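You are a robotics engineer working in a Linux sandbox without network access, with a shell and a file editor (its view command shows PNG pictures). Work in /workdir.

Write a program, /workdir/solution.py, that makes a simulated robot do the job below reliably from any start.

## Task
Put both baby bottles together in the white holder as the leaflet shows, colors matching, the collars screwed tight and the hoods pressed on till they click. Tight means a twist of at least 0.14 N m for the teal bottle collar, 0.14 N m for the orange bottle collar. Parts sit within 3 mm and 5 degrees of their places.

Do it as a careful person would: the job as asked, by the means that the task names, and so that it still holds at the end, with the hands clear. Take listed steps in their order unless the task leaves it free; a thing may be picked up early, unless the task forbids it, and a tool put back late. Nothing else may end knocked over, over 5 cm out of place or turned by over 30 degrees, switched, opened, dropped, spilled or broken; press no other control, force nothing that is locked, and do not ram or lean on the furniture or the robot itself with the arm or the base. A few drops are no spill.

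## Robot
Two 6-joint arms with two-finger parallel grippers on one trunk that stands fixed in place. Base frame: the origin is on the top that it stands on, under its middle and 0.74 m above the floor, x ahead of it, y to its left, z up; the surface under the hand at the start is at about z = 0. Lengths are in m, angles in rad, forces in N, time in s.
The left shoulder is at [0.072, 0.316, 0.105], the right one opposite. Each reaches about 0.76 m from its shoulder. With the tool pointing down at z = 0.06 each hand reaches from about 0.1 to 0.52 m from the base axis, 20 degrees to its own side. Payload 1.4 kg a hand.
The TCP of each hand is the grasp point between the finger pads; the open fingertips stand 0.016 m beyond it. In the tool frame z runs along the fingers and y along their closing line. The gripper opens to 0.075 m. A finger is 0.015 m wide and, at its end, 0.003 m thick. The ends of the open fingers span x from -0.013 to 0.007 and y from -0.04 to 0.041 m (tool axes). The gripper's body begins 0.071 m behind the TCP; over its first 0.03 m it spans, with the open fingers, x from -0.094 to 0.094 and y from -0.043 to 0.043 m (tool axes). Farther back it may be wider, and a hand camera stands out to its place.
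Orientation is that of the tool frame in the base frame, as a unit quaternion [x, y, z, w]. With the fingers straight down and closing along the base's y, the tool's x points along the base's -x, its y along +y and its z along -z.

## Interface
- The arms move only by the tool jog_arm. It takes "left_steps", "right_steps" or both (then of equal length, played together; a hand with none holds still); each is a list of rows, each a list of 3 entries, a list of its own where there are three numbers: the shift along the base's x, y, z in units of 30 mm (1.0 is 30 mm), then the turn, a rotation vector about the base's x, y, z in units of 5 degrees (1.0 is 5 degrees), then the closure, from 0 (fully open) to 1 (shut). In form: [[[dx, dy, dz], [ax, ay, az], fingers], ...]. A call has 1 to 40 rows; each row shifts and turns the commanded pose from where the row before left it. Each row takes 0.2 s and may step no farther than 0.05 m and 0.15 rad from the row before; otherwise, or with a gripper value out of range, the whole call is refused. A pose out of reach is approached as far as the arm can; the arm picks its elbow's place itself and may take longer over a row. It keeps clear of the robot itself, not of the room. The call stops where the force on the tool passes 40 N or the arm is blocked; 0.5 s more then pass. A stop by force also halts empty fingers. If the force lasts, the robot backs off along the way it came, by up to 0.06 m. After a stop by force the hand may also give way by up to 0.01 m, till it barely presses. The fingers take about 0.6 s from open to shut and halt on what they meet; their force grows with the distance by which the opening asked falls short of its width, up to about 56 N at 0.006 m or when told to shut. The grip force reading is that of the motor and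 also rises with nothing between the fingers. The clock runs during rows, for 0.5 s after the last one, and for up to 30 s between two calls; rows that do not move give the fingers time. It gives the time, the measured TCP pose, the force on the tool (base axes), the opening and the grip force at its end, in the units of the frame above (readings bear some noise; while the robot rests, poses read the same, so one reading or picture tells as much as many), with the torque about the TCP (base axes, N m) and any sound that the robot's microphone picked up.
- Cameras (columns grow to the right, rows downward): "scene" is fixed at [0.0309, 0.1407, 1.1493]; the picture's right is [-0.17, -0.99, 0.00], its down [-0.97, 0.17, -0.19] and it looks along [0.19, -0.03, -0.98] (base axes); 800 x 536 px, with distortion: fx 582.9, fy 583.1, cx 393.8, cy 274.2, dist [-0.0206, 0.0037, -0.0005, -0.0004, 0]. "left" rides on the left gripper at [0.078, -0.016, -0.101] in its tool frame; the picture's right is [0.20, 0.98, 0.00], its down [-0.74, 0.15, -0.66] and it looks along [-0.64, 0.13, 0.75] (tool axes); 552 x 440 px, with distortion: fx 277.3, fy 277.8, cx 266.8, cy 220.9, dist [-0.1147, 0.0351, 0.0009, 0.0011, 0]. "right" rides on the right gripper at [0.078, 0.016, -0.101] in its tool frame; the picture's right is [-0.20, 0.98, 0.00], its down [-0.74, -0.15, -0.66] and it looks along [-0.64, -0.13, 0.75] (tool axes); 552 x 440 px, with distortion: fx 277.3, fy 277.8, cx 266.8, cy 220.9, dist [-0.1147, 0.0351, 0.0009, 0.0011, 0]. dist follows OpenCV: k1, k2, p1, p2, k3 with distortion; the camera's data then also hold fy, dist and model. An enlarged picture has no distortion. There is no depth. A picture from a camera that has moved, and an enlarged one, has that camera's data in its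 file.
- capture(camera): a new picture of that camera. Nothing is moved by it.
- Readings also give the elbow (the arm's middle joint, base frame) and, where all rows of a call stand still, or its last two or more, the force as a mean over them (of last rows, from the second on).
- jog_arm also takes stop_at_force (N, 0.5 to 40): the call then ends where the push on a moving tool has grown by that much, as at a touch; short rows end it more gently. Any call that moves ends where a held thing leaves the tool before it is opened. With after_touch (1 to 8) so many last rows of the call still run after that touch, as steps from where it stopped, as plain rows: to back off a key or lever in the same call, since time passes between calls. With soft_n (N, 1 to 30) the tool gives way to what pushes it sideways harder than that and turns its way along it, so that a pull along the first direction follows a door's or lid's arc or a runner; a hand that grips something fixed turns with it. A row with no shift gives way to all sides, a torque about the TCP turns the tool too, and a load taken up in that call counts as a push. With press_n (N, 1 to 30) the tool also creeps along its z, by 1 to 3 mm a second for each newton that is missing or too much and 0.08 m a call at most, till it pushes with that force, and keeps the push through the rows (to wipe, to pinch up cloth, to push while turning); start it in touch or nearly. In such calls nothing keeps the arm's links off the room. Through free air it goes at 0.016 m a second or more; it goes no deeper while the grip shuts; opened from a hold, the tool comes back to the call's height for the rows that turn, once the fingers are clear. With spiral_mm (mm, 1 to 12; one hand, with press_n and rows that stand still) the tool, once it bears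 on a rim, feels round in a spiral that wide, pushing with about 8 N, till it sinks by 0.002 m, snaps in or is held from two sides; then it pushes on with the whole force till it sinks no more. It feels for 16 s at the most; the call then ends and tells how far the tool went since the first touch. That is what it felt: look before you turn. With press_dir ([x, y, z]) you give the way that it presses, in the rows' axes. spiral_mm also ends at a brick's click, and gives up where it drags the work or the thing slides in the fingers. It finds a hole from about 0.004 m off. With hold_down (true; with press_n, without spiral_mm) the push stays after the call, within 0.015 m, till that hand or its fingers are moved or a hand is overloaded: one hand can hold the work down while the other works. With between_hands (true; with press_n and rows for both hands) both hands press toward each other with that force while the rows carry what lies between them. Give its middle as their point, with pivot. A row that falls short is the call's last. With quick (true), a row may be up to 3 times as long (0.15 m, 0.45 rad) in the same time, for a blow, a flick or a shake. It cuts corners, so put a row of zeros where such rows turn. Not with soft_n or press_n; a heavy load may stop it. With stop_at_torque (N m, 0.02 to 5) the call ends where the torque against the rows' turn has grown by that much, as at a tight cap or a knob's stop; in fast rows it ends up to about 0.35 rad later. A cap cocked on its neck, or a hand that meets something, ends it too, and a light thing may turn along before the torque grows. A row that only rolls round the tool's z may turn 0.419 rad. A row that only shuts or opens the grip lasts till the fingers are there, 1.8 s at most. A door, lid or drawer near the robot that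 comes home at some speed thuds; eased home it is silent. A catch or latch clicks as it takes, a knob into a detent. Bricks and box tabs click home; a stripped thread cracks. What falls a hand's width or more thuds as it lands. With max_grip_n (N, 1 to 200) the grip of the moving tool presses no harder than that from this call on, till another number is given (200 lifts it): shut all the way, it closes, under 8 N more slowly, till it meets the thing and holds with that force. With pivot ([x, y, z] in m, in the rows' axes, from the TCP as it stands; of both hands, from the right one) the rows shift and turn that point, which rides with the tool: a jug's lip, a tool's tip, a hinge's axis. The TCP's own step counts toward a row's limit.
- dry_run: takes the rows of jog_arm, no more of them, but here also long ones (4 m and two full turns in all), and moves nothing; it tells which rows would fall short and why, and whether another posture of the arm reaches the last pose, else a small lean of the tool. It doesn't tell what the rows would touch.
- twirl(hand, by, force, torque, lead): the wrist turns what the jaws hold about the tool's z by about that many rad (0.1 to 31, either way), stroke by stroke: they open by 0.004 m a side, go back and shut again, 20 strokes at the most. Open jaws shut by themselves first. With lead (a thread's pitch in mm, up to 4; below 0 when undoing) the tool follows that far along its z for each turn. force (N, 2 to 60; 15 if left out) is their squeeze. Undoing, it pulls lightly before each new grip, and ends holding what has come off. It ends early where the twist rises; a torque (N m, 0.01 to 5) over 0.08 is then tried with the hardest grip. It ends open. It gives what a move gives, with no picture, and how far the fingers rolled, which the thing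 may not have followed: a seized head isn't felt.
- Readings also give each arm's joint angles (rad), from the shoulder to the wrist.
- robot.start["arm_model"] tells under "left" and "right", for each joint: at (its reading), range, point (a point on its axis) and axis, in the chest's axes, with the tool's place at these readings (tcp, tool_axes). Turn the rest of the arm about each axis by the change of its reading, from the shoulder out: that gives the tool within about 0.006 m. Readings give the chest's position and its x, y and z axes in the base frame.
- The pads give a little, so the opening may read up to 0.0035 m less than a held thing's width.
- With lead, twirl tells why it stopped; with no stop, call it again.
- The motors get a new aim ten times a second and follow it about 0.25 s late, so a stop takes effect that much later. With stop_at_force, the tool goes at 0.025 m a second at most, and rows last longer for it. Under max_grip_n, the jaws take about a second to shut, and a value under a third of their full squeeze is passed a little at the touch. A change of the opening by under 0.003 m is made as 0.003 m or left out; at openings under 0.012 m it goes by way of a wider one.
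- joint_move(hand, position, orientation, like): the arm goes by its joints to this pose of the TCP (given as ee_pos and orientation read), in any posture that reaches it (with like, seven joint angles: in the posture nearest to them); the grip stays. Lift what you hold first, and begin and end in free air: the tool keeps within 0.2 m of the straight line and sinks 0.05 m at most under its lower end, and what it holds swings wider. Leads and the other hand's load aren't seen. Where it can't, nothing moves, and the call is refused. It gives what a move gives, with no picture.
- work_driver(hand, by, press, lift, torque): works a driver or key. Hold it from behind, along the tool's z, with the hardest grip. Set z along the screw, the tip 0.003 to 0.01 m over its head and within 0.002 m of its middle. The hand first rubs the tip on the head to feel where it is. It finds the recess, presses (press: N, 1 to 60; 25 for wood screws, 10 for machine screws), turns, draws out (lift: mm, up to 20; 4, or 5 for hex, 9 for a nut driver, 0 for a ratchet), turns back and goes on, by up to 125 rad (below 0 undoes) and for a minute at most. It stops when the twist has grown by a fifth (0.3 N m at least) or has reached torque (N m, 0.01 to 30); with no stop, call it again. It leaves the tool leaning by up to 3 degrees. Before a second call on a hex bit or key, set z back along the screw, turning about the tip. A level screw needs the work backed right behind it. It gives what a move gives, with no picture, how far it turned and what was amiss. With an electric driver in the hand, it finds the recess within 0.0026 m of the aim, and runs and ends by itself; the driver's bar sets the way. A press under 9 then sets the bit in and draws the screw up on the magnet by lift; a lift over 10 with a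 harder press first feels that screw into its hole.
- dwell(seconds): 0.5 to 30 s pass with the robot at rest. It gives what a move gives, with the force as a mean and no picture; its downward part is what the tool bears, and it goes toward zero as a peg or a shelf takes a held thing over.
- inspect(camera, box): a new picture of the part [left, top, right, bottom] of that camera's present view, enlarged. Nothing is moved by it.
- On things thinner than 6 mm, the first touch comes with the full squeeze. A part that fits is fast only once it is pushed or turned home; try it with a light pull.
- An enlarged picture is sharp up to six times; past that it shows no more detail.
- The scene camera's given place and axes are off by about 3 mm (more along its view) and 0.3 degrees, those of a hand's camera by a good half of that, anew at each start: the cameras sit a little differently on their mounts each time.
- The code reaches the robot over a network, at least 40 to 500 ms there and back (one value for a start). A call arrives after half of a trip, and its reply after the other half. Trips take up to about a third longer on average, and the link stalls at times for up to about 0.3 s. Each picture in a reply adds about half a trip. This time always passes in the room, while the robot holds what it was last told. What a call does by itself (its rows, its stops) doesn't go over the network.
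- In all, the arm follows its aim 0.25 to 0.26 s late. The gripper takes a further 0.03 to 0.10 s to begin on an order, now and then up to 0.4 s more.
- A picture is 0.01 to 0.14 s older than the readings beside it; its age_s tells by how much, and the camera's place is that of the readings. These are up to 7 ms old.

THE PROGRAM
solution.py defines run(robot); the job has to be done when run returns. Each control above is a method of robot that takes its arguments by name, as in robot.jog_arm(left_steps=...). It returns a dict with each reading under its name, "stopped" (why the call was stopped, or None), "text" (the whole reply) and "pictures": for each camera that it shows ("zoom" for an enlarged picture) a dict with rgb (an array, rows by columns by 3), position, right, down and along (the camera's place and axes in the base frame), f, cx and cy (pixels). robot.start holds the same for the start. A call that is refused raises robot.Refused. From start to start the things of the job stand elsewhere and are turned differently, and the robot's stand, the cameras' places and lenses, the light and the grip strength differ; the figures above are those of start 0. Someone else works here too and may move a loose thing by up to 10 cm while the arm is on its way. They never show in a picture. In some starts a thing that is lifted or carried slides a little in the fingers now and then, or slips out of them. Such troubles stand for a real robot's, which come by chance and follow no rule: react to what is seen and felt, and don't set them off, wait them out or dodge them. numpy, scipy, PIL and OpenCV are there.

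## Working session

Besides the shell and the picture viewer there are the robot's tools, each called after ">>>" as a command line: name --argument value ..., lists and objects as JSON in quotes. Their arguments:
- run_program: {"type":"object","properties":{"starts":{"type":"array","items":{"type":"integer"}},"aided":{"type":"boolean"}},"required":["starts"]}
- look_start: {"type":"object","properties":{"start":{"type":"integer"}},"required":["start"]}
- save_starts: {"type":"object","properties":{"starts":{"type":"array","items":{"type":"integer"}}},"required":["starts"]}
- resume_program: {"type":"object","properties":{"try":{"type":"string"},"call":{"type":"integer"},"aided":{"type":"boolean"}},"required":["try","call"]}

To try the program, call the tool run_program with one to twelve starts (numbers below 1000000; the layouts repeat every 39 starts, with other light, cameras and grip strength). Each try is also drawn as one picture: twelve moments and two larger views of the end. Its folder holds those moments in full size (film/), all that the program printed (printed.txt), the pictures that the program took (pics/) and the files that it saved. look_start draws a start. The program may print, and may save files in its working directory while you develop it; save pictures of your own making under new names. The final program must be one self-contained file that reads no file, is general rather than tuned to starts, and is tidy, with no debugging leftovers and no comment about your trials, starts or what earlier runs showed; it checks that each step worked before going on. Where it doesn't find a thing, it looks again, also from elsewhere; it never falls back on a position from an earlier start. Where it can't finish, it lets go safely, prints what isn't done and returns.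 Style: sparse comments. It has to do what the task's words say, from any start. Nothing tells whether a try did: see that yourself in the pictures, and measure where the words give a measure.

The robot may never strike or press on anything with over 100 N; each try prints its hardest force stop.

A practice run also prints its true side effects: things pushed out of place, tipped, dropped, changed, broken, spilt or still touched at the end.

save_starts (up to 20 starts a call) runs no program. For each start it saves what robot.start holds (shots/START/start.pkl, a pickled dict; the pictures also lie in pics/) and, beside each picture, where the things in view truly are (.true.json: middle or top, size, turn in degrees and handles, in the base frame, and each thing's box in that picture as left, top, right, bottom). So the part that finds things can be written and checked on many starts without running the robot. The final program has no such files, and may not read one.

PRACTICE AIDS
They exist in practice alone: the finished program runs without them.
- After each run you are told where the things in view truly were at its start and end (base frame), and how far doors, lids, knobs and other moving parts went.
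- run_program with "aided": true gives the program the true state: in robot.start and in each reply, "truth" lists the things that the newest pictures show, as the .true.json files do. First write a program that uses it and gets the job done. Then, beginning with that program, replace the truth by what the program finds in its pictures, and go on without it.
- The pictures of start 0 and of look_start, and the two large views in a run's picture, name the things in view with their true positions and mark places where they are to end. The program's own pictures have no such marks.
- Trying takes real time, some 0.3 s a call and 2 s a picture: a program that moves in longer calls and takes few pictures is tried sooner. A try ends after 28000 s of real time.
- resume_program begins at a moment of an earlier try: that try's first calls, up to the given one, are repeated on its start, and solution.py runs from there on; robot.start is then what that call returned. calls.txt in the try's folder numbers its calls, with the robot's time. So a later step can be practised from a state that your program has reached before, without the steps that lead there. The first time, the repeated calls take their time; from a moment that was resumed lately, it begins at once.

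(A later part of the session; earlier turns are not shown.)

```bash
cd /workdir && cat src/arm.py src/cal.py src/parts.py
```

```text
def adjoint(T):
    R, (x, y, z) = T[:3, :3], T[:3, 3]
    A = np.zeros((6, 6))
    A[:3, :3] = A[3:, 3:] = R
    A[:3, 3:] = np.array([[0, -z, y], [z, 0, -x], [-y, x, 0]]) @ R
    return A


def shifted(T, d):
    T = np.array(T)
    T[..., :3, 3] += d
    return T


def gap(A, B):
    return np.linalg.norm(A[:3, 3] - B[:3, 3]), np.linalg.norm(rotvec(A[:3, :3] @ B[:3, :3].T))


class Block:
    """A box or a round post (half sizes r, r, h) to keep clear of."""

    def __init__(self, T, half, round=False):
        self.T, self.half, self.round = T, np.asarray(half, float), round
        self.back, self.reach = inv(T), np.linalg.norm(self.half)

    def distance(self, P):
        L = np.abs(carry(self.back, P))
        if self.round:
            d = np.stack([np.hypot(L[..., 0], L[..., 1]) - self.half[0], L[..., 2] - self.half[2]], -1)
        else:
            d = L - self.half
        return np.linalg.norm(np.maximum(d, 0), axis=-1) + np.minimum(d.max(-1), 0)


def post(x, y, r, top):
    return Block(pose(np.eye(3), [x, y, 0]), [r, r, top], True)


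def rod(a, b, r):
    a, b = np.asarray(a, float), np.asarray(b, float)
    return Block(pose(frame_along(b - a), (a + b) / 2), [r, r, np.linalg.norm(b - a) / 2], True)


def frame_along(z):
    """Axes with the given z and a level y."""
    z = unit(z)
    y = np.cross(UP, z) if abs(z[2]) < 0.8 else np.cross(z, [1, 0, 0])
    return np.stack([np.cross(unit(y), z), unit(y), z], 1)


# Balls (x, y beyond the pad, z, radius) that cover a finger, and the rest of the hand.
FINGER = np.array([(3.5, 1.5, 12.5, 3.5), (-3, 1.5, 12.5, 3.5), (3, 2, 5, 4), (-4, 2, 5, 4), (-10, 2, 4, 4),
                   (2, 3, -4, 5), (-8, 3, -4, 5), (-17, 3, -6, 5), (0, 6, -16, 7), (-14, 6, -16, 7), (-28, 6, -20, 7),
                   (-3, 9, -30, 10), (-22, 9, -30, 10), (-42, 9, -35, 10), (-6, 14, -48, 14), (-32, 14, -48, 14),
                   (-58, 14, -50, 14), (-82, 14, -57, 13)]) / 1000
PALM = np.array([(x, y, -76, 16) for x in (-7, -32, -57, -82) for y in (-29, 0, 29)] +
                [(-44, 0, -108, 34), (-44, 0, -140, 33), (-44, 0, -175, 32), (-85, 0, -98, 20)]) / 1000
STALK = np.array([(0, 3, -117, 12), (22, 7, -116, 12), (44, 11, -114, 12), (64, 14, -112, 12), (87, 17, -110, 22)]) / 1000
FIXTURES = [post(0, 0, 0.057, 0.13), rod([0, 0, 0.1], [-0.2, 0, 0.55], 0.035)]
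for _y in (-0.3, 0.3):
    FIXTURES += [post(0.06, _y, 0.052, 0.15), Block(pose(np.eye(3), [0.06, _y, 0]), [0.038, 0.102, 0.022])]


class Arm:
    """One arm, with a model of how its true pose differs from its readings."""
    DEG = np.pi / 180
    MEAN = np.r_[0, 0, 0, np.array([0, -0.5, 0, 0, 0, 0, 0, 0, 0, 0.16, 0.16, 0.5, 0.5]) * DEG]
    SIGMA = np.r_[0.006, 0.006, 0.005, np.array([0.5, 0.8, 0.4, 0.7, 0.8, 1.0, 2.5, 3, 2.5, 0.06, 0.08, 0.4, 0.6]) * DEG]

    def __init__(self, side):
        self.side, self.kin = side, Kin(side)
        self.error = self.MEAN.copy()
        self.load = None
        self.closure, self.opening = 0.0, 0.075

    def sag(self, q, error):
        P, A, R, p = self.kin.chain(q)
        masses = [(1.2, (P[..., 1, :] + P[..., 2, :]) / 2), (1.0, (P[..., 2, :] + P[..., 3, :]) / 2),
                  (0.45, (P[..., 3, :] + P[..., 4, :]) / 2), (1.0, p + R @ [-0.042, 0, -0.113])]
        dq = np.zeros(np.shape(q)) + error[6:12]
        for j in range(1, 5):
            moment = sum(m * (c - P[..., j, :]) for m, c in masses[j - 1:])
            dq[..., j] += error[11 + j] * 9.81 * np.sum(A[..., j, :] * np.cross(UP, moment), -1)
        return dq

    def footing(self, error):
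        return pose(np.eye(3), self.kin.base) @ twist(error[:6]) @ pose(np.eye(3), -self.kin.base)

    def true(self, q, error=None):
        error = self.error if error is None else error
        return self.footing(error) @ self.kin.fk(q + self.sag(q, error))

    def jacobian(self, q):
        back = inv(self.true(q))
        return np.stack([untwist(back @ self.true(q, self.error + d)) / 1e-4 for d in np.eye(16) * 1e-4], 1)

    def solve(self, T):
        """Joint readings that truly put the tool at T (..., 4, 4), and their margin to limits and singularities."""
        T = inv(self.footing(self.error)) @ T
        true, margin = self.kin.ik(T[..., :3, :3], T[..., :3, 3])
        q = true - self.sag(true - self.error[6:12], self.error)
        return q, np.where(margin < -0.2, margin, self.freedom(q))

    def freedom(self, q):
        P = self.kin.chain(q)[0]
        out = np.sum((P[..., 4, :2] - P[..., 0, :2]) * unit(P[..., 1, :2] - P[..., 0, :2]), -1)
        lo, hi = np.maximum(self.kin.LO, [-2.2, -9, 0.5, -9, 0.25, -9]), np.minimum(self.kin.HI, [2.2, 9, 9, 9, 2.89, 9])
        return np.minimum(np.minimum(q - lo, hi - q).min(-1), (out - 0.06) * 4)

    def hand_balls(self, opening):
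        fingers = FINGER + [0, opening / 2, 0, 0]
        return np.vstack([fingers, fingers * [1, -1, 1, 1], PALM, STALK * [1, self.kin.s, 1, 1]])

    def balls(self, q, opening=None, load=None):
        """Centres (..., n, 3) and radii of balls that cover the links, the hand and a load (balls in tool axes)."""
        P, A, R, p = self.kin.chain(q + self.sag(q, self.error))
        sh, el, w4, w5 = (P[..., i, :] for i in range(1, 5))
        knee = el + 0.045 * np.cross(unit(w4 - el), A[..., 1, :])
        links = [(sh + (el - sh) * t, 0.045) for t in (0.25, 0.5, 0.75)] + [(el, 0.055), (knee, 0.05)]
        links += [(knee + (w4 - knee) * t, 0.04) for t in (0.2, 0.4, 0.6, 0.8)]
        links += [(w4, 0.047), (w5 - 0.055 * self.kin.s * A[..., 4, :], 0.045)]
        hand = self.hand_balls(self.opening if opening is None else opening)
        if load is not None:
            hand = np.vstack([hand, load])
        C = np.concatenate([np.stack([c for c, _ in links], -2), p[..., None, :] + hand[:, :3] @ np.swapaxes(R, -1, -2)], -2)
        return carry(self.footing(self.error), C), np.r_[[r for _, r in links], hand[:, 3]]


LINKS = 11


def clearance(arm, Q, blocks, other=None, opening=None, load=None, tips=0.0):
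    """Least distance, up to 0.05 m, of the arm at each of Q (n, 6) from the blocks, the table and both arms."""
    C, r = arm.balls(Q, opening, load)
    D = C[..., 2] - r
    D[:, :3] = 0.05
    D[:, LINKS:LINKS + 2 * len(FINGER)] += tips
    D = np.minimum(D, 0.05)
    for b in blocks + FIXTURES:
        near = np.linalg.norm(C - b.T[:3, 3], axis=-1) < b.reach + r + 0.05
        if np.allclose(b.T[:2, 3], arm.kin.base[:2]):
            near[:, :4] = False
        if near.any():
            D[near] = np.minimum(D[near], b.distance(C[near]) - np.broadcast_to(r, near.shape)[near])
    D = D.min(1)
    free = np.r_[LINKS:LINKS + 2 * len(FINGER) + 12, LINKS + 2 * len(FINGER) + len(PALM):len(r)]
    own = np.linalg.norm(C[:, free, None] - C[:, None, :9], axis=-1) - r[free, None] - r[:9]
    D = np.minimum(D, own.min((1, 2)) + 0.004)
    if other is not None:
        O, s = other
        for c, radius in zip(O, s):
            near = np.linalg.norm(C[:, [3, 7, 9, LINKS]] - c, axis=-1).min(1) < 0.3
            if near.any():
                D[near] = np.minimum(D[near], (np.linalg.norm(C[near] - c, axis=-1) - r).min(1) - radius - 0.008)
    return D


LEVER = np.array([0.45, 0.45, 0.4, 0.27, 0.2, 0.13])


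def between(a, b, step=0.02):
    n = int(np.linalg.norm((b - a) * LEVER) / step) + 1
    return a + (b - a) * np.linspace(0, 1, n + 1)[:, None]


def find_route(arm, start, goal, room, rng, margin=0.02):
    """Joint waypoints from start to goal that keep the margin, or less only close to the ends; None if there are none."""
    ends = np.array([start, goal])
    tight, cramped = room(ends) - 0.003, arm.freedom(ends) - 0.01

    def ok(Q):
        away = np.linalg.norm((Q[:, None] - ends) * LEVER, axis=-1)
        need = np.minimum(margin, (tight + 0.25 * np.maximum(away - 0.02, 0)).min(1))
        return (room(Q) >= need) & (arm.freedom(Q) >= np.minimum(0.02, (cramped + 0.2 * away).min(1)))

    def clear(a, b):
        return ok(between(a, b)).all()

    def grow(tree, target):
        i = int(np.argmin(np.linalg.norm((np.array([q for q, _ in tree]) - target) * LEVER, axis=1)))
        Q = between(tree[i][0], target)
        good = ok(Q)
        n = len(Q) if good.all() else int(np.argmin(good))
        for k in sorted({*range(5, n, 5), n - 1} if n > 1 else ()):
            tree.append((Q[k], i))
            i = len(tree) - 1
        return n == len(Q), n > 1

    def trace(tree):
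        i, out = len(tree) - 1, []
        while i is not None:
            out.append(tree[i][0])
            i = tree[i][1]
        return out

    if clear(start, goal):
        return [start, goal]
    trees = [[(start, None)], [(goal, None)]]
    for i in range(500):
        a, b = trees[i % 2], trees[1 - i % 2]
        target = start + (goal - start) * rng.uniform(0, 1) + rng.normal(0, 0.2 + i / 400, 6) - [0, 0.25, 0.25, 0, 0, 0]
        if grow(a, np.clip(target, arm.kin.LO, arm.kin.HI))[1] and grow(b, a[-1][0])[0]:
            path = trace(trees[0])[::-1] + trace(trees[1])
            out, k = [start], 0
            while k < len(path) - 1:
                k = next((j for j in range(len(path) - 1, k + 1, -1) if clear(path[k], path[j])), k + 1)
                out.append(path[k])
            return out
    return None


def spread(*sigmas):
    """Covariance of a twist from three lengths in mm and three angles in degrees."""
    return np.diag((np.array(sigmas) * np.repeat([1e-3, np.pi / 180], 3)) ** 2)


def seen_from(T, cov):
    """A covariance in the frame in which T is given, in the frame of T."""
    A = adjoint(inv(T))
    return A @ cov @ A.T


class Calibration:
    """Kalman filter over the errors of both arms and all cameras, with the holder as the target."""
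    SLOT = {'left': slice(0, 22), 'right': slice(22, 44), 'scene': slice(44, 50)}
    NOISE = spread(0.35, 0.35, 0.35, 0.1, 0.1, 0.1)

    def __init__(self, arms, mounts):
        self.arms, self.mounts = arms, mounts
        hand = np.r_[Arm.SIGMA ** 2, np.diag(spread(1.7, 1.7, 2.5, 0.2, 0.2, 0.2))]
        self.x = np.r_[Arm.MEAN, np.zeros(6), Arm.MEAN, np.zeros(15)]
        self.P = np.diag(np.r_[hand, hand, np.diag(spread(3, 3, 6, 0.3, 0.3, 0.3)), np.zeros(3)])

    def camera(self, name, q, x=None):
        e = (self.x if x is None else x)[self.SLOT[name]]
        mount = self.mounts[name] @ twist(e[-6:])
        return mount if name == 'scene' else self.arms[name].true(q, e[:16]) @ mount

    def holder(self, x=None):
        x = self.x if x is None else x
        return pose(rot([0, 0, x[52]]), [x[50], x[51], 0])

    def loosen(self, mm, T=None):
        """The holder may have shifted by so much, from T if that is given."""
        self.P[50:, 50:] += np.diag(np.array([1e-3, 1e-3, 5e-3]) * mm) ** 2
        if T is not None:
            self.x[50:] = T[0, 3], T[1, 3], np.arctan2(T[1, 0], T[0, 0])

    def expect(self, name, q, x=None):
        """The holder in the camera frame and how it changes with the state."""
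        x = self.x if x is None else x
        view = lambda x: inv(self.camera(name, q, x)) @ self.holder(x)
        T, J = view(x), np.zeros((6, len(x)))
        for i in np.r_[self.SLOT[name], 50:53]:
            J[:, i] = untwist(inv(T) @ view(x + 1e-5 * np.eye(len(x))[i])) / 1e-5
        return T, J

    def prior(self, name, q):
        T, J = self.expect(name, q)
        return T, J @ self.P @ J.T + seen_from(T, self.NOISE)

    def doubt(self, name, q):
        """Covariance of the camera's pose, in its own frame."""
        T, J = self.expect(name, q)
        return seen_from(inv(T), J[:, :50] @ self.P[:50, :50] @ J[:, :50].T) + self.NOISE

    def update(self, name, q, T, info):
        """Take in a sighting of the holder, unless it contradicts the others."""
        noise = 2 * np.linalg.inv(info + np.eye(6)) + seen_from(T, self.NOISE)
        x = self.x
        for _ in range(3):
            guess, J = self.expect(name, q, x)
            miss = untwist(inv(guess) @ T) + J @ (x - self.x)
            S = J @ self.P @ J.T + noise
            gain = self.P @ J.T @ np.linalg.inv(S)
            x = self.x + gain @ miss
        self.surprise = miss @ np.linalg.solve(S, miss)
        if self.surprise > 45:
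            return False
        self.x, self.P = x, self.P - gain @ S @ gain.T
        for side, arm in self.arms.items():
            arm.error = self.x[self.SLOT[side]][:16]
        return True


def bottle_shape(h, tint):
    profile = [(25, 0), (28, 3), (28, h - 41.3), (28.1, h - 41.2), (28.1, h - 25.4), (28, h - 25.3), (21.3, h - 15.5), (21.3, h)]
    return Lathe(profile, [WHITE] * 4 + [tint] + [WHITE] * 4, [(28.1, h - 41.2, tint, 1), (28.1, h - 25.4, tint, -1)])


def vent_shape(h):
    return Lathe([(3, 0), (5, 2), (5, h - 41), (17.4, h - 20), (17.4, h - 11), (21, h - 11), (21, h - 8), (10, h - 8), (10, h)], BLUE)


def teat_shape():
    return Lathe([(21, 0), (21, 3), (17.2, 3), (15.3, 15), (6.2, 25.4), (6.1, 34.2), (3.8, 38)], CREAM)


def collar_shape(tint):
    return Lathe([(27.9, 0), (27.9, 10.5), (23.7, 10.5), (23.7, 20)], tint, [(17.4, 20, tint, 0)])


def hood_shape(tint):
    return Lathe([(28, 0), (28, 18.3), (17.2, 44), (13.4, 48)], tint)


class Part:
    """A part with its pose and that pose's covariance: in the base frame, or in the frame of the tool that holds it."""

    # Height of the grip (below zero: from the top), how far out on the fingers, width there, squeeze.
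    GRIPS = {'bottle': (-0.033, 0.002, 0.056, 20), 'vent': (-0.0095, 0.008, 0.042, 20), 'teat': (0.015, 0.008, 0.033, 8),
             'collar': (0.012, 0.008, 0.056, 20), 'hood': (0.014, 0.008, 0.056, 12)}

    def __init__(self, name, kind, shape):
        self.name, self.kind, self.shape = name, kind, shape
        self.level, self.tip, self.width, self.squeeze = self.GRIPS[kind]
        self.level %= shape.height
        self.span = min(self.width + 0.024, 0.075)
        self.T = self.cov = self.hand = None
        self.seated = False

    def grasp(self, heading, tilt):
        """Tool poses in the part's frame."""
        R = tool_axes(heading, tilt)
        return pose(R, self.level * UP - self.tip * R[..., 2])

    def rest(self, T):
        self.T, self.hand = pose(frame_along(T[:3, 2]), T[:3, 3]), None

    def headroom(self, T):
        """How far the fingers must rise from their grip to pass over the part at T."""
        return carry(T, self.outline())[:, 2].max() - carry(T, self.level * UP)[2] + 0.03

    def outline(self):
        return np.vstack([circle_edge(r, z, 0, n=14)[:, :3] for r, z in self.shape.P[1:-1]])

    def blocks(self):
        P, out = self.shape.P, []
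        cuts = {'vent': (0, self.shape.height - 0.04), 'teat': (0, 0.004, 0.024), 'hood': (0, 0.032)}.get(self.kind, (0,))
        for lo, hi in zip(cuts, cuts[1:] + (self.shape.height,)):
            r = np.interp(np.linspace(lo + 1e-4, hi - 1e-4, 50), P[1:-1, 1], P[1:-1, 0]).max()
            out.append(Block(self.T @ pose(np.eye(3), [0, 0, (lo + hi) / 2]), [r, r, (hi - lo) / 2], True))
        return out

    def balls(self):
        """Balls in the part's frame that roughly fill it."""
        P, out = self.shape.P, []
        for z in np.arange(0.006, self.shape.height, 0.012):
            r = np.interp(np.linspace(z - 0.006, z + 0.006, 9), P[1:-1, 1], P[1:-1, 0]).max()
            turns = np.arange(8) * np.pi / 4 if r > 0.01 else [0]
            out += [[max(r - 0.007, 0) * np.cos(a), max(r - 0.007, 0) * np.sin(a), z, 0.007] for a in turns]
        return np.array(out)
```

```bash
cd /workdir && cat src/rig.py src/job.py
```

```text
class Trouble(Exception):
    """A step did not work out."""


def blend(A, B, t):
    t = np.asarray(t, float)[:, None]
    return pose(rot(t * rotvec(B[:3, :3] @ A[:3, :3].T)) @ A[:3, :3], A[:3, 3] + t * (B[:3, 3] - A[:3, 3]))


def steps(poses):
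    return np.diff(poses[:, :3, 3], axis=0), rotvec(poses[1:, :3, :3] @ np.swapaxes(poses[:-1, :3, :3], 1, 2))


class Rig:
    """The robot with what is known of the room: moves in true coordinates, and looks."""

    def __init__(self, robot):
        self.robot, self.now, self.rng = robot, robot.start, np.random.default_rng(0)
        self.arms = {side: Arm(side) for side in ('left', 'right')}
        self.lens = {name: View(robot.start['pictures'][name]) for name in ('left', 'right', 'scene')}
        mounts = {side: inv(self.reading(arm)) @ self.lens[side].T for side, arm in self.arms.items()}
        self.cal = Calibration(self.arms, dict(mounts, scene=self.lens['scene'].T))
        self.parts, self.others, self.holder_found, self.moving = [], [], False, True

    def call(self, control, **arguments):
        reply = getattr(self.robot, control)(**arguments)
        self.now = {**self.now, **reply}
        for side, arm in self.arms.items():
            arm.opening = self.now[side + '_opening']
        return reply

    def reading(self, arm):
        return pose(Rot.from_quat(self.now[arm.side + '_orientation']).as_matrix(), self.now[arm.side + '_ee_pos'])

    def joints(self, arm, T=None):
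        T = self.reading(arm) if T is None else T
        return arm.kin.ik(T[:3, :3], T[:3, 3])[0]

    def tool(self, arm):
        return arm.true(self.joints(arm))

    def partner(self, arm):
        return self.arms['left' if arm.side == 'right' else 'right']

    def where(self, part):
        return part.T if part.hand is None else self.tool(part.hand) @ part.T

    def blocks(self, skip=()):
        out = list(self.others)
        if self.holder_found and 'holder' not in skip:
            out.append(Block(shifted(self.cal.holder(), [0, 0, 0.016]), [0.102, 0.05, 0.016]))
        return out + [b for p in self.parts if p.T is not None and p.hand is None and p not in skip for b in p.blocks()]

    def load(self, arm):
        for part in self.parts:
            if part.hand is arm:
                return np.c_[carry(part.T, part.balls()[:, :3]), part.balls()[:, 3]]

    def room(self, arm):
        other = self.partner(arm)
        blocks, load, balls = self.blocks(), self.load(arm), other.balls(self.joints(other), load=self.load(other))
        return lambda Q: clearance(arm, Q, blocks, balls, None, load)

    def jog(self, arm, shifts, turns, **options):
        rows = [[(s / 0.03).tolist(), (np.degrees(t) / 5).tolist(), arm.closure] for s, t in zip(shifts, turns)]
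        for i in range(0, len(rows), 40):
            self.moving = True
            if stopped := self.call('jog_arm', **{arm.side + '_steps': rows[i:i + 40]}, **options)['stopped']:
                return stopped

    def follow(self, arm, Q, speed=1.0, **options):
        """Run through finely spaced joint readings, easing in and out; gives the reason of a stop."""
        shifts, turns = steps(arm.kin.fk(Q))
        size = np.maximum(np.linalg.norm(shifts, axis=1) / 0.04, np.linalg.norm(turns, axis=1) / 0.12) / speed
        along = np.r_[0, np.cumsum(size + 1e-9)]
        n = int(along[-1]) + 1 + 2 * (along[-1] > 1)
        pace = np.r_[0, np.cumsum(np.minimum(np.minimum(np.arange(n), np.arange(n)[::-1]) + 1, 3))]
        Q = np.stack([np.interp(pace / pace[-1] * along[-1], along, q) for q in Q.T], 1)
        shifts, turns = steps(arm.kin.fk(Q))
        if max(np.linalg.norm(shifts, axis=1).max() / 0.049, np.linalg.norm(turns, axis=1).max() / 0.148) > 1:
            return self.follow(arm, Q, speed * 0.85, **options)
        return self.jog(arm, shifts, turns, **options)

    def glide(self, arm, poses, speed=0.4, **options):
        """Take the tool from where it is through true poses."""
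        Q, margin = arm.solve(poses)
        if margin.min() < -0.15 or np.abs(np.diff(Q, axis=0)).max(initial=0) > 0.6:
            raise Trouble('the way is out of reach')
        return self.follow(arm, np.vstack([self.joints(arm), Q[1:]]), speed, **options)

    def line(self, arm, T, speed=0.4, **options):
        return self.glide(arm, blend(self.tool(arm), T, np.linspace(0, 1, 16)), speed, **options)

    def settle(self, arm, T, within=0.0006):
        for _ in range(3):
            far, turned = gap(self.tool(arm), T)
            if far < within and turned < 0.01:
                return
            self.line(arm, T)

    def travel(self, arm, goal, margin=0.025, speed=1.0):
        for _ in range(3):
            path = find_route(arm, self.joints(arm), goal, self.room(arm), self.rng, margin)
            if path is None:
                raise Trouble('no free way')
            Q = np.vstack([between(a, b, 0.01) for a, b in zip(path, path[1:])])
            if stopped := self.follow(arm, Q, speed):
                raise Trouble(f'stopped on the way ({stopped})')
            if np.linalg.norm((self.joints(arm) - goal) * LEVER) < 0.015:
                return
        raise Trouble('the arm does not get there')

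    def fingers(self, arm, opening, force=200):
        arm.closure = float(np.clip(1 - opening / 0.075, 0, 1))
        self.jog(arm, np.zeros((1, 3)), np.zeros((1, 3)), max_grip_n=force)

    def picture(self, camera, points=None, margin=0.02):
        """A picture, enlarged around the points, with the camera's calibrated pose."""
        if self.moving:
            self.call('dwell', seconds=0.6)
            self.moving = False
        arm, lens, box = self.arms.get(camera), self.lens[camera], None
        if points is not None:
            C = carry(inv(self.cal.camera(camera, arm and self.joints(arm))), points)
            C = C[C[:, 2] > 0.03]
            if len(C):
                uv, pad = lens.distort(lens.pixel(C)), margin * lens.f / C[:, 2:]
                lo, hi = np.maximum((uv - pad).min(0), 0), np.minimum((uv + pad).max(0), [lens.w, lens.h])
                box = [*map(int, lo), *map(int, hi)] if (hi - lo).min() > 20 else None
        if box:
            view = View(self.call('inspect', camera=camera, box=box)['pictures']['zoom'])
        else:
            view = View(self.call('capture', camera=camera)['pictures'][camera])
        view.name, view.q = camera, arm and self.joints(arm, view.T @ inv(self.cal.mounts[camera]))
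        view.T = self.cal.camera(camera, view.q)
        return view

    def hidden(self, camera, eye, target=None, q=None):
        """A test for points that the arms or other things hide from the eye."""
        centres, radii = [], []
        for side, arm in self.arms.items():
            C, r = arm.balls(q if side == camera and q is not None else self.joints(arm))
            keep = slice(-len(STALK) if side == camera else None)
            centres, radii = centres + [C[keep] - eye], radii + [r[keep]]
        C, r = np.vstack(centres), np.concatenate(radii)
        solids = [(p.shape, inv(self.where(p))) for p in self.parts if p.T is not None and p is not target]
        if self.holder_found and target is not None:
            solids.append((Holder(), inv(self.cal.holder())))

        def test(P):
            d = P - eye
            t = np.clip(d @ C.T / np.sum(d * d, 1)[:, None], 0, 1)
            out = (np.linalg.norm(t[..., None] * d[:, None] - C, axis=-1) < r).any(1)
            for shape, back in solids:
                out |= shape.hides(carry(back, eye), carry(back, P), 0.985, 0.0005)
            return out
        return test

    def fit(self, view, shape, T, cov, target=None):
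        return Fit(view, shape, T, cov, self.hidden(view.name, view.T[:3, 3], target), self.rng)

    def see_holder(self, view):
        fit = self.fit(view, Holder(), *self.cal.prior(view.name, view.q))
        good = fit.quality > 0.6 and fit.seen > 0.25 and self.cal.update(view.name, view.q, fit.T, fit.info)
        view.T = self.cal.camera(view.name, view.q)
        return good

    def see(self, view, part, least=0.45):
        """Refine the part's pose from the picture; false if it is not there."""
        frame = np.eye(4) if part.hand is None else self.tool(part.hand)
        if part.hand is not None and part.hand.side == view.name:
            frame, doubt = part.hand.true(view.q), spread(0.7, 0.7, 0.7, 0.2, 0.2, 0.2)
        else:
            doubt = spread(1, 1, 1, 0.2, 0.2, 0.2)
        T = inv(view.T) @ frame @ part.T
        fit = self.fit(view, part.shape, T, part.cov + seen_from(T, doubt), part)
        part.fit = fit
        if fit.quality < least or fit.seen < 0.2:
            return False
        part.T = inv(frame) @ view.T @ fit.T
        part.cov = np.linalg.inv(np.linalg.inv(fit.cov) + fit.info / 4)
        if part.hand is None:
            T = part.T
            part.rest(T)
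            part.cov = seen_from(inv(T) @ part.T, part.cov)
        return True

    def look(self, camera, parts, margin=0.012, holder=False):
        points = [carry(self.where(p), p.outline()) for p in parts] + [self.holder_corners()] * holder
        view = self.picture(camera, np.vstack(points), margin)
        if holder:
            self.see_holder(view)
        return [self.see(view, p) for p in parts]

    def holder_corners(self):
        return carry(self.cal.holder(), [[x, y, Holder.TOP] for x in (-0.1, 0.1) for y in (-0.05, 0.05)])

    def viewpoints(self, arm, points, near, far, margin=0.035, target=None):
        """Free postures from which the hand's camera sees the points."""
        n, u = 1500, self.rng.uniform
        middle = points.mean(0)
        heading = np.arctan2(*(middle - arm.kin.base)[1::-1]) + u(-1.9, 1.9, n)
        aim = unit([-0.4, 0.1 * -arm.kin.s, 0.9])
        R = tool_axes(heading, u(-0.3, 0.8, n)) @ rot(u(-0.5, 0.5, (n, 1)) * aim)
        eyes = middle - u(near, far, (n, 1)) * (R @ aim)
        Q, free = arm.solve(pose(R, eyes - R @ self.cal.mounts[arm.side][:3, 3]))
        Q, eyes = Q[free > 0.08][:300], eyes[free > 0.08][:300]
        clear = np.flatnonzero(self.room(arm)(Q) > margin)[:60] if len(Q) else []
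        return Q[[i for i in clear if self.hidden(arm.side, eyes[i], target, Q[i])(points).mean() < 0.3]]

    def calibrate(self, arm, views=7):
        """Look at the holder from well spread postures to learn the arm's true geometry."""
        points = carry(self.cal.holder(), Holder().edges(UP)[::6, :3])
        Q, used, good = self.viewpoints(arm, points, 0.2, 0.32, 0.045), [], 0
        while len(Q) > len(used) and good < views and len(used) < 2 * views:
            novelty = np.min([np.linalg.norm((Q - q) * [1, 1, 1, 1, 1, 0.5], axis=1) for q in used or [self.joints(arm)]], 0)
            used.append(Q[np.argmax(novelty if used else -novelty)])
            self.travel(arm, used[-1], 0.04)
            good += self.see_holder(self.picture(arm.side, self.holder_corners(), 0.012 if good else 0.035))
        return good >= 3


HOME = np.array([-0.7, -0.5, 1.5, 1.2, 1.57, 0])
HEADINGS = np.radians(np.arange(0, 360, 10))


def lifted(T, z):
    return shifted(T, [0, 0, z])


def standing(p):
    return pose(np.eye(3), p)


def loose(T, mm=3.0, height=1.0, turn=3.0, lean=0.5):
    """Covariance of a part at T that rests on something: unsure mainly along the table."""
    A = np.kron(np.eye(2), T[:3, :3].T)
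    cov = A @ spread(mm, mm, height, lean, lean, turn) @ A.T
    cov[5], cov[:, 5] = 0, 0
    return cov


def spun(T, angles):
    """T turned about the vertical through its origin."""
    return pose(rot(np.multiply.outer(angles, UP)) @ T[:3, :3], T[:3, 3])


class Planner(Rig):
    """Chooses grips; a grip is an arm and the tool's lean from the part's axis. Scores below zero mean no way."""

    def ease(self, arm, T, rise, blocks, opening):
        """Scores of tool poses T (..., 4, 4) that are reached from straight above."""
        Q, free = arm.solve(np.stack([lifted(T.reshape(-1, 4, 4), z) for z in np.linspace(0, rise, 4)], 1))
        free = np.where(np.abs(np.diff(Q, axis=1)).max((1, 2)) < 1.0, free.min(1), -1)
        score = np.full(len(free), -1.0)
        if (ok := (free > 0.05) & (T[..., 2, 2].ravel() < 0.1)).any():
            clear = clearance(arm, Q[ok].reshape(-1, 6), blocks, None, opening, None, 0.012).reshape(-1, 4).min(1)
            score[ok] = np.where(clear > 0.001, np.minimum(clear / 0.012, 1) * np.minimum(free[ok] / 0.25, 1) ** 0.5
                                 + 0.1 * np.minimum(free[ok], 0.6) + 2 * np.minimum(clear, 0.03), -1)
        return score.reshape(T.shape[:-2])

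    def ways_to_take(self, arm, part, T, lean, headings=HEADINGS):
        """Scores and tool poses for gripping the part as it rests at T (..., 4, 4), each turned alike from the vertical."""
        first = T.reshape(-1, 4, 4)[0]
        tools = T[..., None, :, :] @ part.grasp(headings if abs(first[2, 2]) > 0.8 else np.array([np.pi * (lean < 0)]), lean)
        return self.ease(arm, tools, part.headroom(first), self.blocks([part]), part.span), tools

    def ways_to_put(self, arm, part, seat, grip):
        """Scores and part poses for seating the part with the tool at grip in its frame."""
        poses = spun(seat.T, HEADINGS)
        rise = max(seat.rise, part.headroom(seat.T))
        return self.ease(arm, poses @ grip, rise, self.blocks([part, *seat.under]), part.span), poses

    def grips(self, score, leans):
        found = [(score(arm, lean), arm, lean) for arm in self.arms.values() for lean in np.radians(leans)]
        return sorted((g for g in found if g[0] > 0), key=lambda g: -g[0])

    def plan(self, part, seat):
        """Score, arm, lean and, if the part has to be set down on the way, where; None if there is no way."""
        upright = part.T[2, 2] > 0.8
        takes = self.grips(lambda arm, lean: self.ways_to_take(arm, part, part.T, lean)[0].max(),
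                           np.arange(-40, 61, 10) if upright else np.arange(-130, 131, 10))
        puts = self.grips(lambda arm, lean: self.ways_to_put(arm, part, seat, part.grasp(0.0, lean))[0].max()
                          - 0.1 * abs(lean - 0.6), np.arange(0, 91, 10))
        plans = [(min(a, b) + 0.1 * (a + b), arm, lean, None) for a, arm, lean in takes for b, *same in puts if same == [arm, lean]]
        if max((p[0] for p in plans), default=0) < 0.8 and takes and puts:
            plans += self.relays(part, takes, puts)
        return max(plans, key=lambda p: p[0], default=None)

    def relays(self, part, takes, puts):
        """Plans that set the part down where a better grip can be had."""
        attitudes = [np.eye(3)] * (part.kind != 'vent') + [part.T[:3, :3]] * bool(part.T[2, 2] < 0.8)
        plans = []
        for R in attitudes:
            rest = pose(R, -R @ (part.level * UP) * [1, 1, 0] - (part.outline() @ R[2]).min() * UP)
            spots = np.c_[self.rng.uniform([0.12, -0.45], [0.45, 0.45], (400, 2)), np.zeros(400)]
            T = pose(rot(self.rng.uniform(0, 6.28, (400, 1)) * UP), spots) @ rest
            P = part.balls()[:, :3] @ np.swapaxes(T[:, :3, :3], 1, 2) + T[:, None, :3, 3]
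            T = T[np.min([b.distance(P).min(1) for b in self.blocks([part]) + FIXTURES], 0) > 0.03][:70]
            if len(T) == 0:
                continue
            there = lambda a, arm, lean: np.minimum(a, self.ways_to_take(arm, part, T, lean, HEADINGS[::4])[0].max(1))
            second = np.max([there(*g) for g in puts if R[2, 2] < 0.8 and g[2] > 0.8 or R[2, 2] > 0.8 and 0.3 < g[2] < 0.75] or [-np.ones(len(T))], 0)
            far = np.linalg.norm(T[:, :3, 3] - self.cal.holder()[:3, 3], axis=1)
            for g in [g for g in takes if R[2, 2] < 0.8 or abs(g[2]) < 0.9][:6]:
                score = np.minimum(there(*g), second)
                score = np.where(score > 0, 0.75 * score - 0.05 * far, -1)
                plans.append((score.max(), g[1], g[2], T[np.argmax(score)]))
        return [p for p in plans if p[0] > 0]


class Seat:
    """Where a part belongs, how high above that it is lined up, and what it goes onto."""

    def __init__(self, T, rise, under=(), drop=0.0):
        self.T, self.rise, self.under, self.drop = T, rise, list(under), drop


class Job(Planner):
    def park(self, arm):
        if np.abs(self.joints(arm) - HOME).max() > 0.1:
            self.travel(arm, HOME)

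    def take(self, arm, part, tilt):
        self.park(self.partner(arm))
        self.fingers(arm, part.span)
        score, tools = self.ways_to_take(arm, part, part.T, tilt)
        rise = part.headroom(part.T)
        self.travel(arm, arm.solve(lifted(tools[np.argmax(score)], rise))[0])
        if not self.look(arm.side, [part], 0.02)[0]:
            raise Trouble(f'the {part.name} is not where it was')
        score, tools = self.ways_to_take(arm, part, part.T, tilt)
        tool = min(tools, key=lambda T: gap(T, self.tool(arm))[1])
        self.line(arm, lifted(tool, rise))
        self.line(arm, lifted(tool, 0.012))
        self.line(arm, tool, 0.15)
        self.settle(arm, tool, 0.001)
        self.fingers(arm, 0, part.squeeze)
        self.note('grip', arm, fmt(inv(tool) @ self.tool(arm)))
        if not part.width - 0.008 < arm.opening < part.width + 0.004:
            raise Trouble(f'missed the {part.name}')
        self.attach(arm, part)
        self.line(arm, lifted(self.tool(arm), rise))

    def attach(self, arm, part):
        """The fingers centre the part and square its axis to the closing line."""
        T = inv(self.tool(arm)) @ part.T
        middle, z = carry(T, part.level * UP) * [1, 0, 1], unit(T[:3, 2] * [1, 0, 1])
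        part.hand, part.T = arm, pose(np.stack([np.cross([0, 1, 0], z), [0, 1, 0], z], 1), middle - part.level * z)
        self.may_slip(part)

    def may_slip(self, part):
        part.cov = seen_from(standing(-part.level * UP), spread(2, 0.5, 2, 1, 5, 0))

    def bring(self, arm, part, seat):
        """Carry the held part to hang above the seat."""
        score, poses = self.ways_to_put(arm, part, seat, inv(part.T))
        if score.max() < 0:
            raise Trouble(f'no way to set the {part.name} down')
        turn = poses[np.argmax(score)][:3, :3]
        self.travel(arm, arm.solve(pose(turn, seat.T[:3, 3] + seat.rise * UP) @ inv(part.T))[0], speed=0.7)
        return turn

    def let_go(self, arm, part):
        part.rest(self.where(part))
        self.fingers(arm, part.span)
```

```bash
cd /workdir && cat dev/aid.py dev/e6.py dev/resume.py dev/e7.py dev/res.sh mk pr dev/lib.py
```

```text
import pickle, time
LOGV = []
HOME = np.array([-0.7, -0.5, 1.5, 1.2, 1.57, 0])
def truthT(o):
    R = rot([0, 0, np.radians(o['yaw'])])
    if o['tilt'] > 45: R = R @ rot([np.radians(o['tilt']), 0, 0])
    return pose(R, np.array(o['centre']) - R[:, 2] * o['size'][2] / 2)
KINDS = {'tall baby bottle': ('bottle', lambda: bottle_shape(140, TEAL)), 'short baby bottle': ('bottle', lambda: bottle_shape(90, ORANGE)),
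         'long vent tube': ('vent', lambda: vent_shape(141)), 'short vent tube': ('vent', lambda: vent_shape(91)), 'wide teat': ('teat', teat_shape),
         'teal bottle collar': ('collar', lambda: collar_shape(TEAL)), 'orange bottle collar': ('collar', lambda: collar_shape(ORANGE)),
         'teal bottle hood': ('hood', lambda: hood_shape(TEAL)), 'orange bottle hood': ('hood', lambda: hood_shape(ORANGE))}
def from_truth(rig, things):
    rig.parts, rig.others = [], [Block(pose(rot([0, 0.49, 0]), [0.57, 0.0, 0.133]), [0.01, 0.25, 0.16])]
    for o in things:
        T = pose(rot([0, 0, np.radians(o['yaw'])]), o['centre']); s = np.array(o['size']) / 2
        if o['name'] in KINDS:
            k, mk = KINDS[o['name']]; p = Part(o['name'], k, mk()); p.rest(truthT(o))
            p.cov = seen_from(pose(p.T[:3, :3], [0, 0, 0]), spread(3, 3, 1, .3, .3, 3 if k == 'vent' else 0)); rig.parts.append(p)
        elif o['name'] == 'bottle holder':
            if not rig.holder_found: rig.cal.loosen(3, truthT(o)); rig.holder_found = True
        elif o['name'] == 'drying stand': rig.others += [Block(pose(T[:3, :3], [*o['centre'][:2], 0]), [s[0], s[1], .006])] + [post(*carry(T, p)[:2], .012, .05) for p in ([-.045, 0, 0], [-.1, 0, 0]) if abs(p[0]) < s[0] and abs(p[1]) < s[1]]
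        elif 'leaflet' in o['name']: pass
        else: rig.others.append(Block(T, s))
def fmt(T): return np.round(untwist(T) * np.repeat([1e3, 57.3], 3), 1)
def spy(rig):
    old = rig.picture
    def pic(*a, **k):
        v = old(*a, **k); LOGV.append(dict(rgb=v.rgb, f=v.f, c=v.c, T=v.T, name=v.name, q=v.q, t=rig.now['t'], doubt=rig.cal.doubt(v.name, v.q))); return v
    rig.picture = pic
def done():
    pickle.dump(LOGV, open('log.pkl', 'wb')); print(' ' * 3000)
def note(self, tag, arm, *a):
    h = arm.side; r = self.now
    print('%.1f' % r['t'], tag, h, 'F', r[h + '_force'], 'M', r[h + '_torque'], 'op', r[h + '_opening'], r[h + '_gripper_force'], r.get('stopped'), r.get('sound', ''), *a)
Job.note = note
def tr(job, part):
    c = [o for o in job.now['truth'] if o['name'] == part.name]
    if not c: return None
    o = min(c, key=lambda o: np.linalg.norm(np.array(o['centre']) - job.where(part)[:3, 3])); return o['centre'], o['tilt']
def info(job, part):
    T = job.where(part); f = part.fit
    return '%s q%.2f s%.2f sur%.0f mid %s tilt %.1f truth %s' % (part.name, f.quality, f.seen, f.surprise, np.round(carry(T, [0, 0, part.shape.height / 2]) * 1000, 1), np.degrees(np.arccos(min(1, T[2, 2]))), tr(job, part))
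def snap(job, name):
    r = job.robot; p = job.__dict__.pop('picture'); job.robot = None
    for q in job.parts: q.__dict__.pop('fit', None)
    d = dict(job.__dict__); d.pop('now')
    pickle.dump(dict(x=job.cal.x, P=job.cal.P, mounts=job.cal.mounts, parts=[(q.name, q.T, q.cov, q.hand and q.hand.side) for q in job.parts], closure={h: a.closure for h, a in job.arms.items()}, t=job.now['t']), open(name + '.pkl', 'wb'))
    job.robot = r; job.picture = p; print('SNAP', name, job.now['t'])
def fetch(job, part, seat):
    for _ in range(3):
        _, arm, tilt, spot = job.plan(part, seat)
        print('PLAN', part.name, arm.side, np.degrees(tilt), spot is not None)
        job.take(arm, part, tilt); print(' ', info(job, part))
        job.look(arm.side, [part]); job.note('held', arm, info(job, part), fmt(part.T))
        if spot is None: return arm
        score, tools = job.ways_to_take(arm, part, spot, tilt); tool = tools[np.argmax(score)]; rise = part.headroom(spot)
        job.travel(arm, arm.solve(lifted(tool, rise))[0], speed=0.7)
        job.line(arm, lifted(tool, 0.01)); job.line(arm, lifted(tool, 0.001), 0.15); job.let_go(arm, part); part.cov = loose(part.T, 5, 2, 5, 2)
        job.line(arm, lifted(tool, rise)); job.look(arm.side, [part]); job.note('relay', arm, info(job, part))
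def put(job, part, seat_fn, rise, under, drop=0.0):
    arm = fetch(job, part, Seat(seat_fn(), rise, under))
    turn = job.bring(arm, part, Seat(seat_fn(), rise, under))
    job.may_slip(part); job.cal.loosen(0.5)
    job.look(arm.side, [], holder=True); print('  holder', np.round(job.cal.surprise, 1), job.cal.x[50:])
    job.look(arm.side, [part] + under[-1:]); job.note('hover', arm, info(job, part), fmt(part.T), [info(job, u) for u in under[-1:]])
    goal = lambda z: pose(turn, seat_fn()[:3, 3] + z * UP) @ inv(part.T)
    job.line(arm, goal(rise - 0.005))
    for z in ([0.035] if rise > 0.07 and part.kind == 'vent' else []) + [drop + 0.008, drop]:
        job.line(arm, goal(z), 0.2); job.note('down %.3f' % z, arm, fmt(inv(goal(z)) @ job.tool(arm)))
    job.look(arm.side, [part] + under[-1:]); job.note('low', arm, info(job, part), [info(job, u) for u in under[-1:]])
    return arm
def leave(job, arm, part, seat):
    job.let_go(arm, part); part.T = seat; part.cov = spread(1.5, 1.5, 1.5, 1.5, 1.5, 0)
    job.line(arm, lifted(job.tool(arm), part.headroom(seat)))
    job.look(arm.side, [part]); job.note('left', arm, info(job, part))
def run(robot):
    np.set_printoptions(suppress=True)
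    job = Job(robot); spy(job)
    from_truth(job, robot.start['truth'])
    try:
        for a in job.arms.values(): job.travel(a, HOME, 0.04)
        job.see_holder(job.picture('scene', job.holder_corners()))
        job.cal.P[50:] *= 0.01; job.cal.P[:, 50:] *= 0.01; job.cal.loosen(0.2, truthT([o for o in robot.start['truth'] if 'holder' in o['name']][0]))
        job.picture('scene'); from_truth(job, job.now['truth'])
        for a in job.arms.values():
            job.calibrate(a, 5); job.travel(a, HOME)
        job.picture('scene'); from_truth(job, job.now['truth'])
        N = lambda n: [p for p in job.parts if p.name == n]
        B = N('tall baby bottle') + N('short baby bottle'); V = N('long vent tube') + N('short vent tube'); T = N('wide teat')
        for b, x in zip(B, (-0.052, 0.052)):
            seat = lambda: standing(carry(job.cal.holder(), [x, 0, 0.006]))
            arm = put(job, b, seat, 0.045, []); leave(job, arm, b, seat())
        for b, v in zip(B, V):
            seat = lambda: standing(carry(b.T, [0, 0, b.shape.height]) - (v.shape.height - 0.011) * UP)
            arm = put(job, v, seat, v.shape.height + 0.005, [b], 0.011); leave(job, arm, v, seat())
        for b, v, t in zip(B, V, T):
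            seat = lambda: standing(carry(v.T, [0, 0, v.shape.height - 0.008]))
            arm = put(job, t, seat, 0.025, [b, v], 0.001); leave(job, arm, t, seat())
        job.park(arm); job.picture('scene'); snap(job, 'teats')
    finally:
        done()
def restore(robot):
    np.set_printoptions(suppress=True)
    pics = {c: robot.capture(camera=c) for c in ('left', 'right', 'scene')}
    class R:
        start = dict(robot.dwell(seconds=0.5), pictures={c: p['pictures'][c] for c, p in pics.items()})
    job = Job(R); job.robot = robot; spy(job)
    from_truth(job, job.now['truth'])
    job.cal.x, job.cal.P, job.cal.mounts = STATE['x'], STATE['P'], STATE['mounts']
    for h, a in job.arms.items(): a.error = job.cal.x[job.cal.SLOT[h]][:16]; a.closure = STATE['closure'][h]
    job.parts = []
    for name, T, cov, hand in STATE['parts']:
        k, mk = KINDS[name]; p = Part(name, k, mk()); p.T, p.cov, p.hand = T, cov, job.arms.get(hand); job.parts.append(p)
    return job
def named(job, n, near=None):
    return min((p for p in job.parts if p.name == n), key=lambda p: 0 if near is None else np.linalg.norm((job.where(p)[:3, 3] - near.T[:3, 3])[:2]))
def tt(job, *parts):
    out = []
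    for part in parts:
        c = [o for o in job.now['truth'] if o['name'] == getattr(part, 'name', part)]
        if c:
            o = min(c, key=lambda o: np.linalg.norm(np.array(o['centre']) - job.where(part)[:3, 3])) if len(c) > 1 else c[0]
            out.append('%s:%s y%d t%d' % (o['name'].split()[-1][:3], np.round(np.array(o['centre']) * 1000).astype(int), o['yaw'], o['tilt']))
    return ' '.join(out)
def turn_about(job, arm, centre, angle, dz=0.0, speed=0.5, **k):
    T = job.tool(arm); t = np.linspace(0, 1, 20)
    return job.glide(arm, pose(rot(t[:, None] * angle * UP), centre + t[:, None] * dz * UP) @ shifted(T, -centre), speed, **k)
def run(robot):
    job = restore(robot)
    try:
        b = named(job, 'short baby bottle'); v = named(job, 'short vent tube'); t = named(job, 'wide teat', b); c = named(job, 'orange bottle collar')
        seat = lambda: standing(carry(b.T, [0, 0, b.shape.height]) + 0.006 * UP)
        S = Seat(seat(), 0.05, [b, v, t])
        arm = fetch(job, c, S)
        turn = job.bring(arm, c, S); job.may_slip(c)
        job.look(arm.side, [c, t, b]); job.note('hover', arm, info(job, c), info(job, t), info(job, b))
        mid = np.r_[t.T[:2, 3], 0.096]
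        goal = lambda z: pose(turn, mid + z * UP) @ inv(c.T)
        for z in (0.04, 0.02, 0.012, 0.006, 0.003, 0, -0.003, -0.006, -0.009):
            job.line(arm, goal(z), 0.2); job.note('down %.3f' % z, arm, fmt(inv(goal(z)) @ job.where(c) @ inv(c.T)), 'z', round(job.where(c)[2, 3] * 1000 - 96, 1), tt(job, c, t, b))
            if job.where(c)[2, 3] - 0.096 - z > 0.002: break
        job.look(arm.side, [c, t, b]); snap(job, 'on')
        for i in range(5):
            turn_about(job, arm, job.where(c)[:3, 3], -0.2); job.note('turn', arm, 'z', round(job.where(c)[2, 3] * 1000 - 96, 1), tt(job, c, t, b))
            print([l for l in job.now['text'].split('\n') if not l.startswith(('left', 'right', 'chest', 't:'))])
        job.look(arm.side, [c, t, b])
    finally:
        done()
#!/bin/sh
# res.sh state.pkl script
cd /workdir; python - "$1" <<'P' > dev/_state.py
import sys,base64
print("\nimport base64\nSTATE = pickle.loads(base64.b64decode(%r))\n" % base64.b64encode(open(sys.argv[1],'rb').read()))
P
sed '/^def run(/,$d' dev/e6.py > dev/_e6.py; ./mk src/job.py dev/aid.py dev/_state.py dev/_e6.py dev/resume.py "$2"
#!/bin/sh
cd /workdir; cat src/kin.py src/vis.py src/arm.py src/cal.py src/parts.py src/rig.py "$@" > solution.py; python -m py_compile solution.py
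#!/bin/sh
grep -v '^ *$' /workdir/runs/$1*/printed.txt | sed 's/ None / /; s/ baby bottle//g; s/ bottle / /g; s/  */ /g' | cut -c1-${2:-260}
for f in ('src/kin.py','src/vis.py','src/arm.py','src/cal.py','src/parts.py','src/rig.py','src/job.py','dev/aid.py'): exec(open(f).read())
import sys; sys.path.insert(0,'dev'); from mont import mont
np.set_printoptions(suppress=True,linewidth=200)
rng=np.random.default_rng(0)
none=lambda P:np.zeros(len(P),bool)
class Fake:
    def __init__(s,n): s.start=pickle.load(open(f'shots/{n}/start.pkl','rb'))
def logview(e):
    v=View(dict(rgb=e['rgb'],f=e['f'],cx=e['c'][0],cy=e['c'][1],right=e['T'][:3,0],down=e['T'][:3,1],along=e['T'][:3,2],position=e['T'][:3,3])); v.name=e['name']; v.q=e['q']; return v
def draw(im,v,shape,T,col=(255,0,255),r=1):
    for q in image_edges(v,shape.edges(inv(T)[:3,3]),T)[0]: cv2.circle(im,tuple(np.clip(np.round(q),-99,9999).astype(int)),r,col,-1)
```

```bash
cd /workdir && ./pr 014 300; ls runs/014*/ runs/014*/pics runs; tail -30 runs/014*/calls.txt | cut -c1-200
```

```text
PLAN orange collar left 40.0 False
353.1 grip left F [1.0, -2.1, 2.3] M [0.14, -0.02, 0.03] op 0.0548 16.8 [-1.1 -0.2 0.8 0.1 -0.2 0. ]
 orange collar q0.70 s1.00 sur4 mid [ 116.9 -153.7 45. ] tilt 0.4 truth ([0.118, -0.152, 0.046], 0)
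356.3 held left F [0.5, -1.0, -0.8] M [0.0, 0.02, -0.01] op 0.0548 16.7 orange collar q0.61 s0.91 sur1 mid [ 115.8 -155.2 46.5] tilt 0.6 truth ([0.118, -0.152, 0.046], 0) [ 6.5 -0.4 16.4 0.1 -140.1 -0. ]
364.3 hover left F [-0.2, 0.2, 0.6] M [0.03, 0.02, -0.04] op 0.0548 16.7 orange collar q0.47 s0.90 sur0 mid [ 358.4 -140.7 163.4] tilt 1.2 truth ([0.356, -0.14, 0.165], 1) wide teat q0.42 s1.00 sur11 mid [ 356.3 -141.9 117.9] tilt 0.6 truth ([0.357, -0.14, 0.118], 0) short q0.36 s0.37 sur1 mid [ 357
366.6 down 0.040 left F [3.8, -6.1, 2.0] M [0.05, 0.01, 0.01] op 0.0548 17.1 [ 0.3 0.2 2.8 -0. 0.5 0. ] z 37.6 col:[ 357 -141 144] y-95 t0 tea:[ 357 -140 118] y-159 t0 bot:[ 356 -142 51] y-22 t0
368.4 down 0.020 left F [1.9, -2.1, 1.2] M [0.03, 0.05, 0.02] op 0.0548 16.5 [-0.4 0.5 0.1 0.1 -0.1 -0.2] z 20.2 col:[ 355 -141 127] y-95 t1 tea:[ 357 -140 118] y-159 t0 bot:[ 356 -142 51] y-22 t0
369.9 down 0.012 left F [2.4, -2.6, 1.3] M [0.01, 0.02, 0.0] op 0.0548 17.1 [ 0.1 -0.1 -0.1 0. -0. -0. ] z 12.0 col:[ 355 -140 119] y-95 t1 tea:[ 357 -140 118] y-159 t0 bot:[ 356 -142 51] y-22 t0
370.9 down 0.006 left F [2.6, -3.0, 1.0] M [0.02, 0.05, -0.04] op 0.0548 16.8 [ 1. -0.3 0.8 -0. -0.2 -0.1] z 4.7 col:[ 355 -140 112] y-95 t1 tea:[ 357 -140 118] y-159 t0 bot:[ 356 -142 51] y-22 t0
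371.8 down 0.003 left F [0.8, -0.4, 1.3] M [0.05, -0.01, -0.02] op 0.0548 16.8 [-1.5 0.1 -1.6 -0. -0. -0.1] z 5.2 col:[ 355 -140 112] y-95 t1 tea:[ 357 -140 118] y-159 t0 bot:[ 356 -142 51] y-22 t0
SNAP on 373.2
375.7 turn left F [0.1, -1.4, 0.1] M [0.0, -0.03, 0.05] op 0.0548 16.8 z 4.3 col:[ 354 -142 111] y-106 t1 tea:[ 357 -142 118] y-166 t0 bot:[ 357 -142 51] y-22 t0
[]
377.6 turn left F [-3.0, 3.2, -1.0] M [0.01, 0.01, 0.05] op 0.0548 16.9 z 5.7 col:[ 355 -141 112] y-118 t1 tea:[ 357 -142 118] y-167 t0 bot:[ 357 -142 51] y-22 t0
[]
379.6 turn left F [3.7, -4.6, 2.1] M [0.03, -0.02, 0.02] op 0.0548 16.8 z 5.8 col:[ 356 -140 112] y-129 t1 tea:[ 357 -142 118] y-167 t0 bot:[ 357 -142 51] y-22 t0
[]
381.6 turn left F [-3.7, 3.9, -1.2] M [-0.01, -0.05, 0.07] op 0.0548 17.6 z 4.4 col:[ 356 -140 111] y-141 t1 tea:[ 357 -142 118] y-167 t0 bot:[ 357 -142 51] y-22 t0
[]
383.5 turn left F [-2.7, 2.9, -1.5] M [0.01, -0.04, 0.02] op 0.0548 16.9 z 5.4 col:[ 356 -140 112] y-152 t1 tea:[ 357 -142 118] y-167 t0 bot:[ 357 -142 51] y-22 t0
[]
runs:
003_start0
004_start11
005_start0
006_start0
007_start29
007_start38
008_start38
009_start38
010_start29
010_start38
011_start29
012_start15
012_start33
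013_start15
014_start15

runs/014_start15/:
calls.txt
film
film.png
log.pkl
on.pkl
pics
printed.txt
solution.py

runs/014_start15/pics:
238_scene.json
238_scene.png
239_left.json
239_left.png
240_right.json
240_right.png
241_scene.json
241_scene.png
246_zoom.json
246_zoom.png
254_zoom.json
254_zoom.png
257_zoom.json
257_zoom.png
265_zoom.json
265_zoom.png
272_zoom.json
272_zoom.png
203 335.0 s capture
204 336.4 s dwell
205 337.8 s jog_arm
206 345.0 s jog_arm
207 346.4 s dwell
208 346.7 s inspect
209 347.9 s jog_arm
210 349.4 s jog_arm
211 351.2 s jog_arm
212 353.1 s jog_arm
213 354.9 s jog_arm
214 356.3 s dwell
215 356.5 s inspect
216 362.9 s jog_arm
217 364.3 s dwell
218 364.6 s inspect
219 366.6 s jog_arm
220 368.4 s jog_arm
221 369.9 s jog_arm
222 370.9 s jog_arm
223 371.8 s jog_arm
224 373.2 s dwell
225 373.4 s inspect
226 375.7 s jog_arm
227 377.6 s jog_arm
228 379.6 s jog_arm
229 381.6 s jog_arm
230 383.5 s jog_arm
231 384.9 s dwell
232 385.1 s inspect
```

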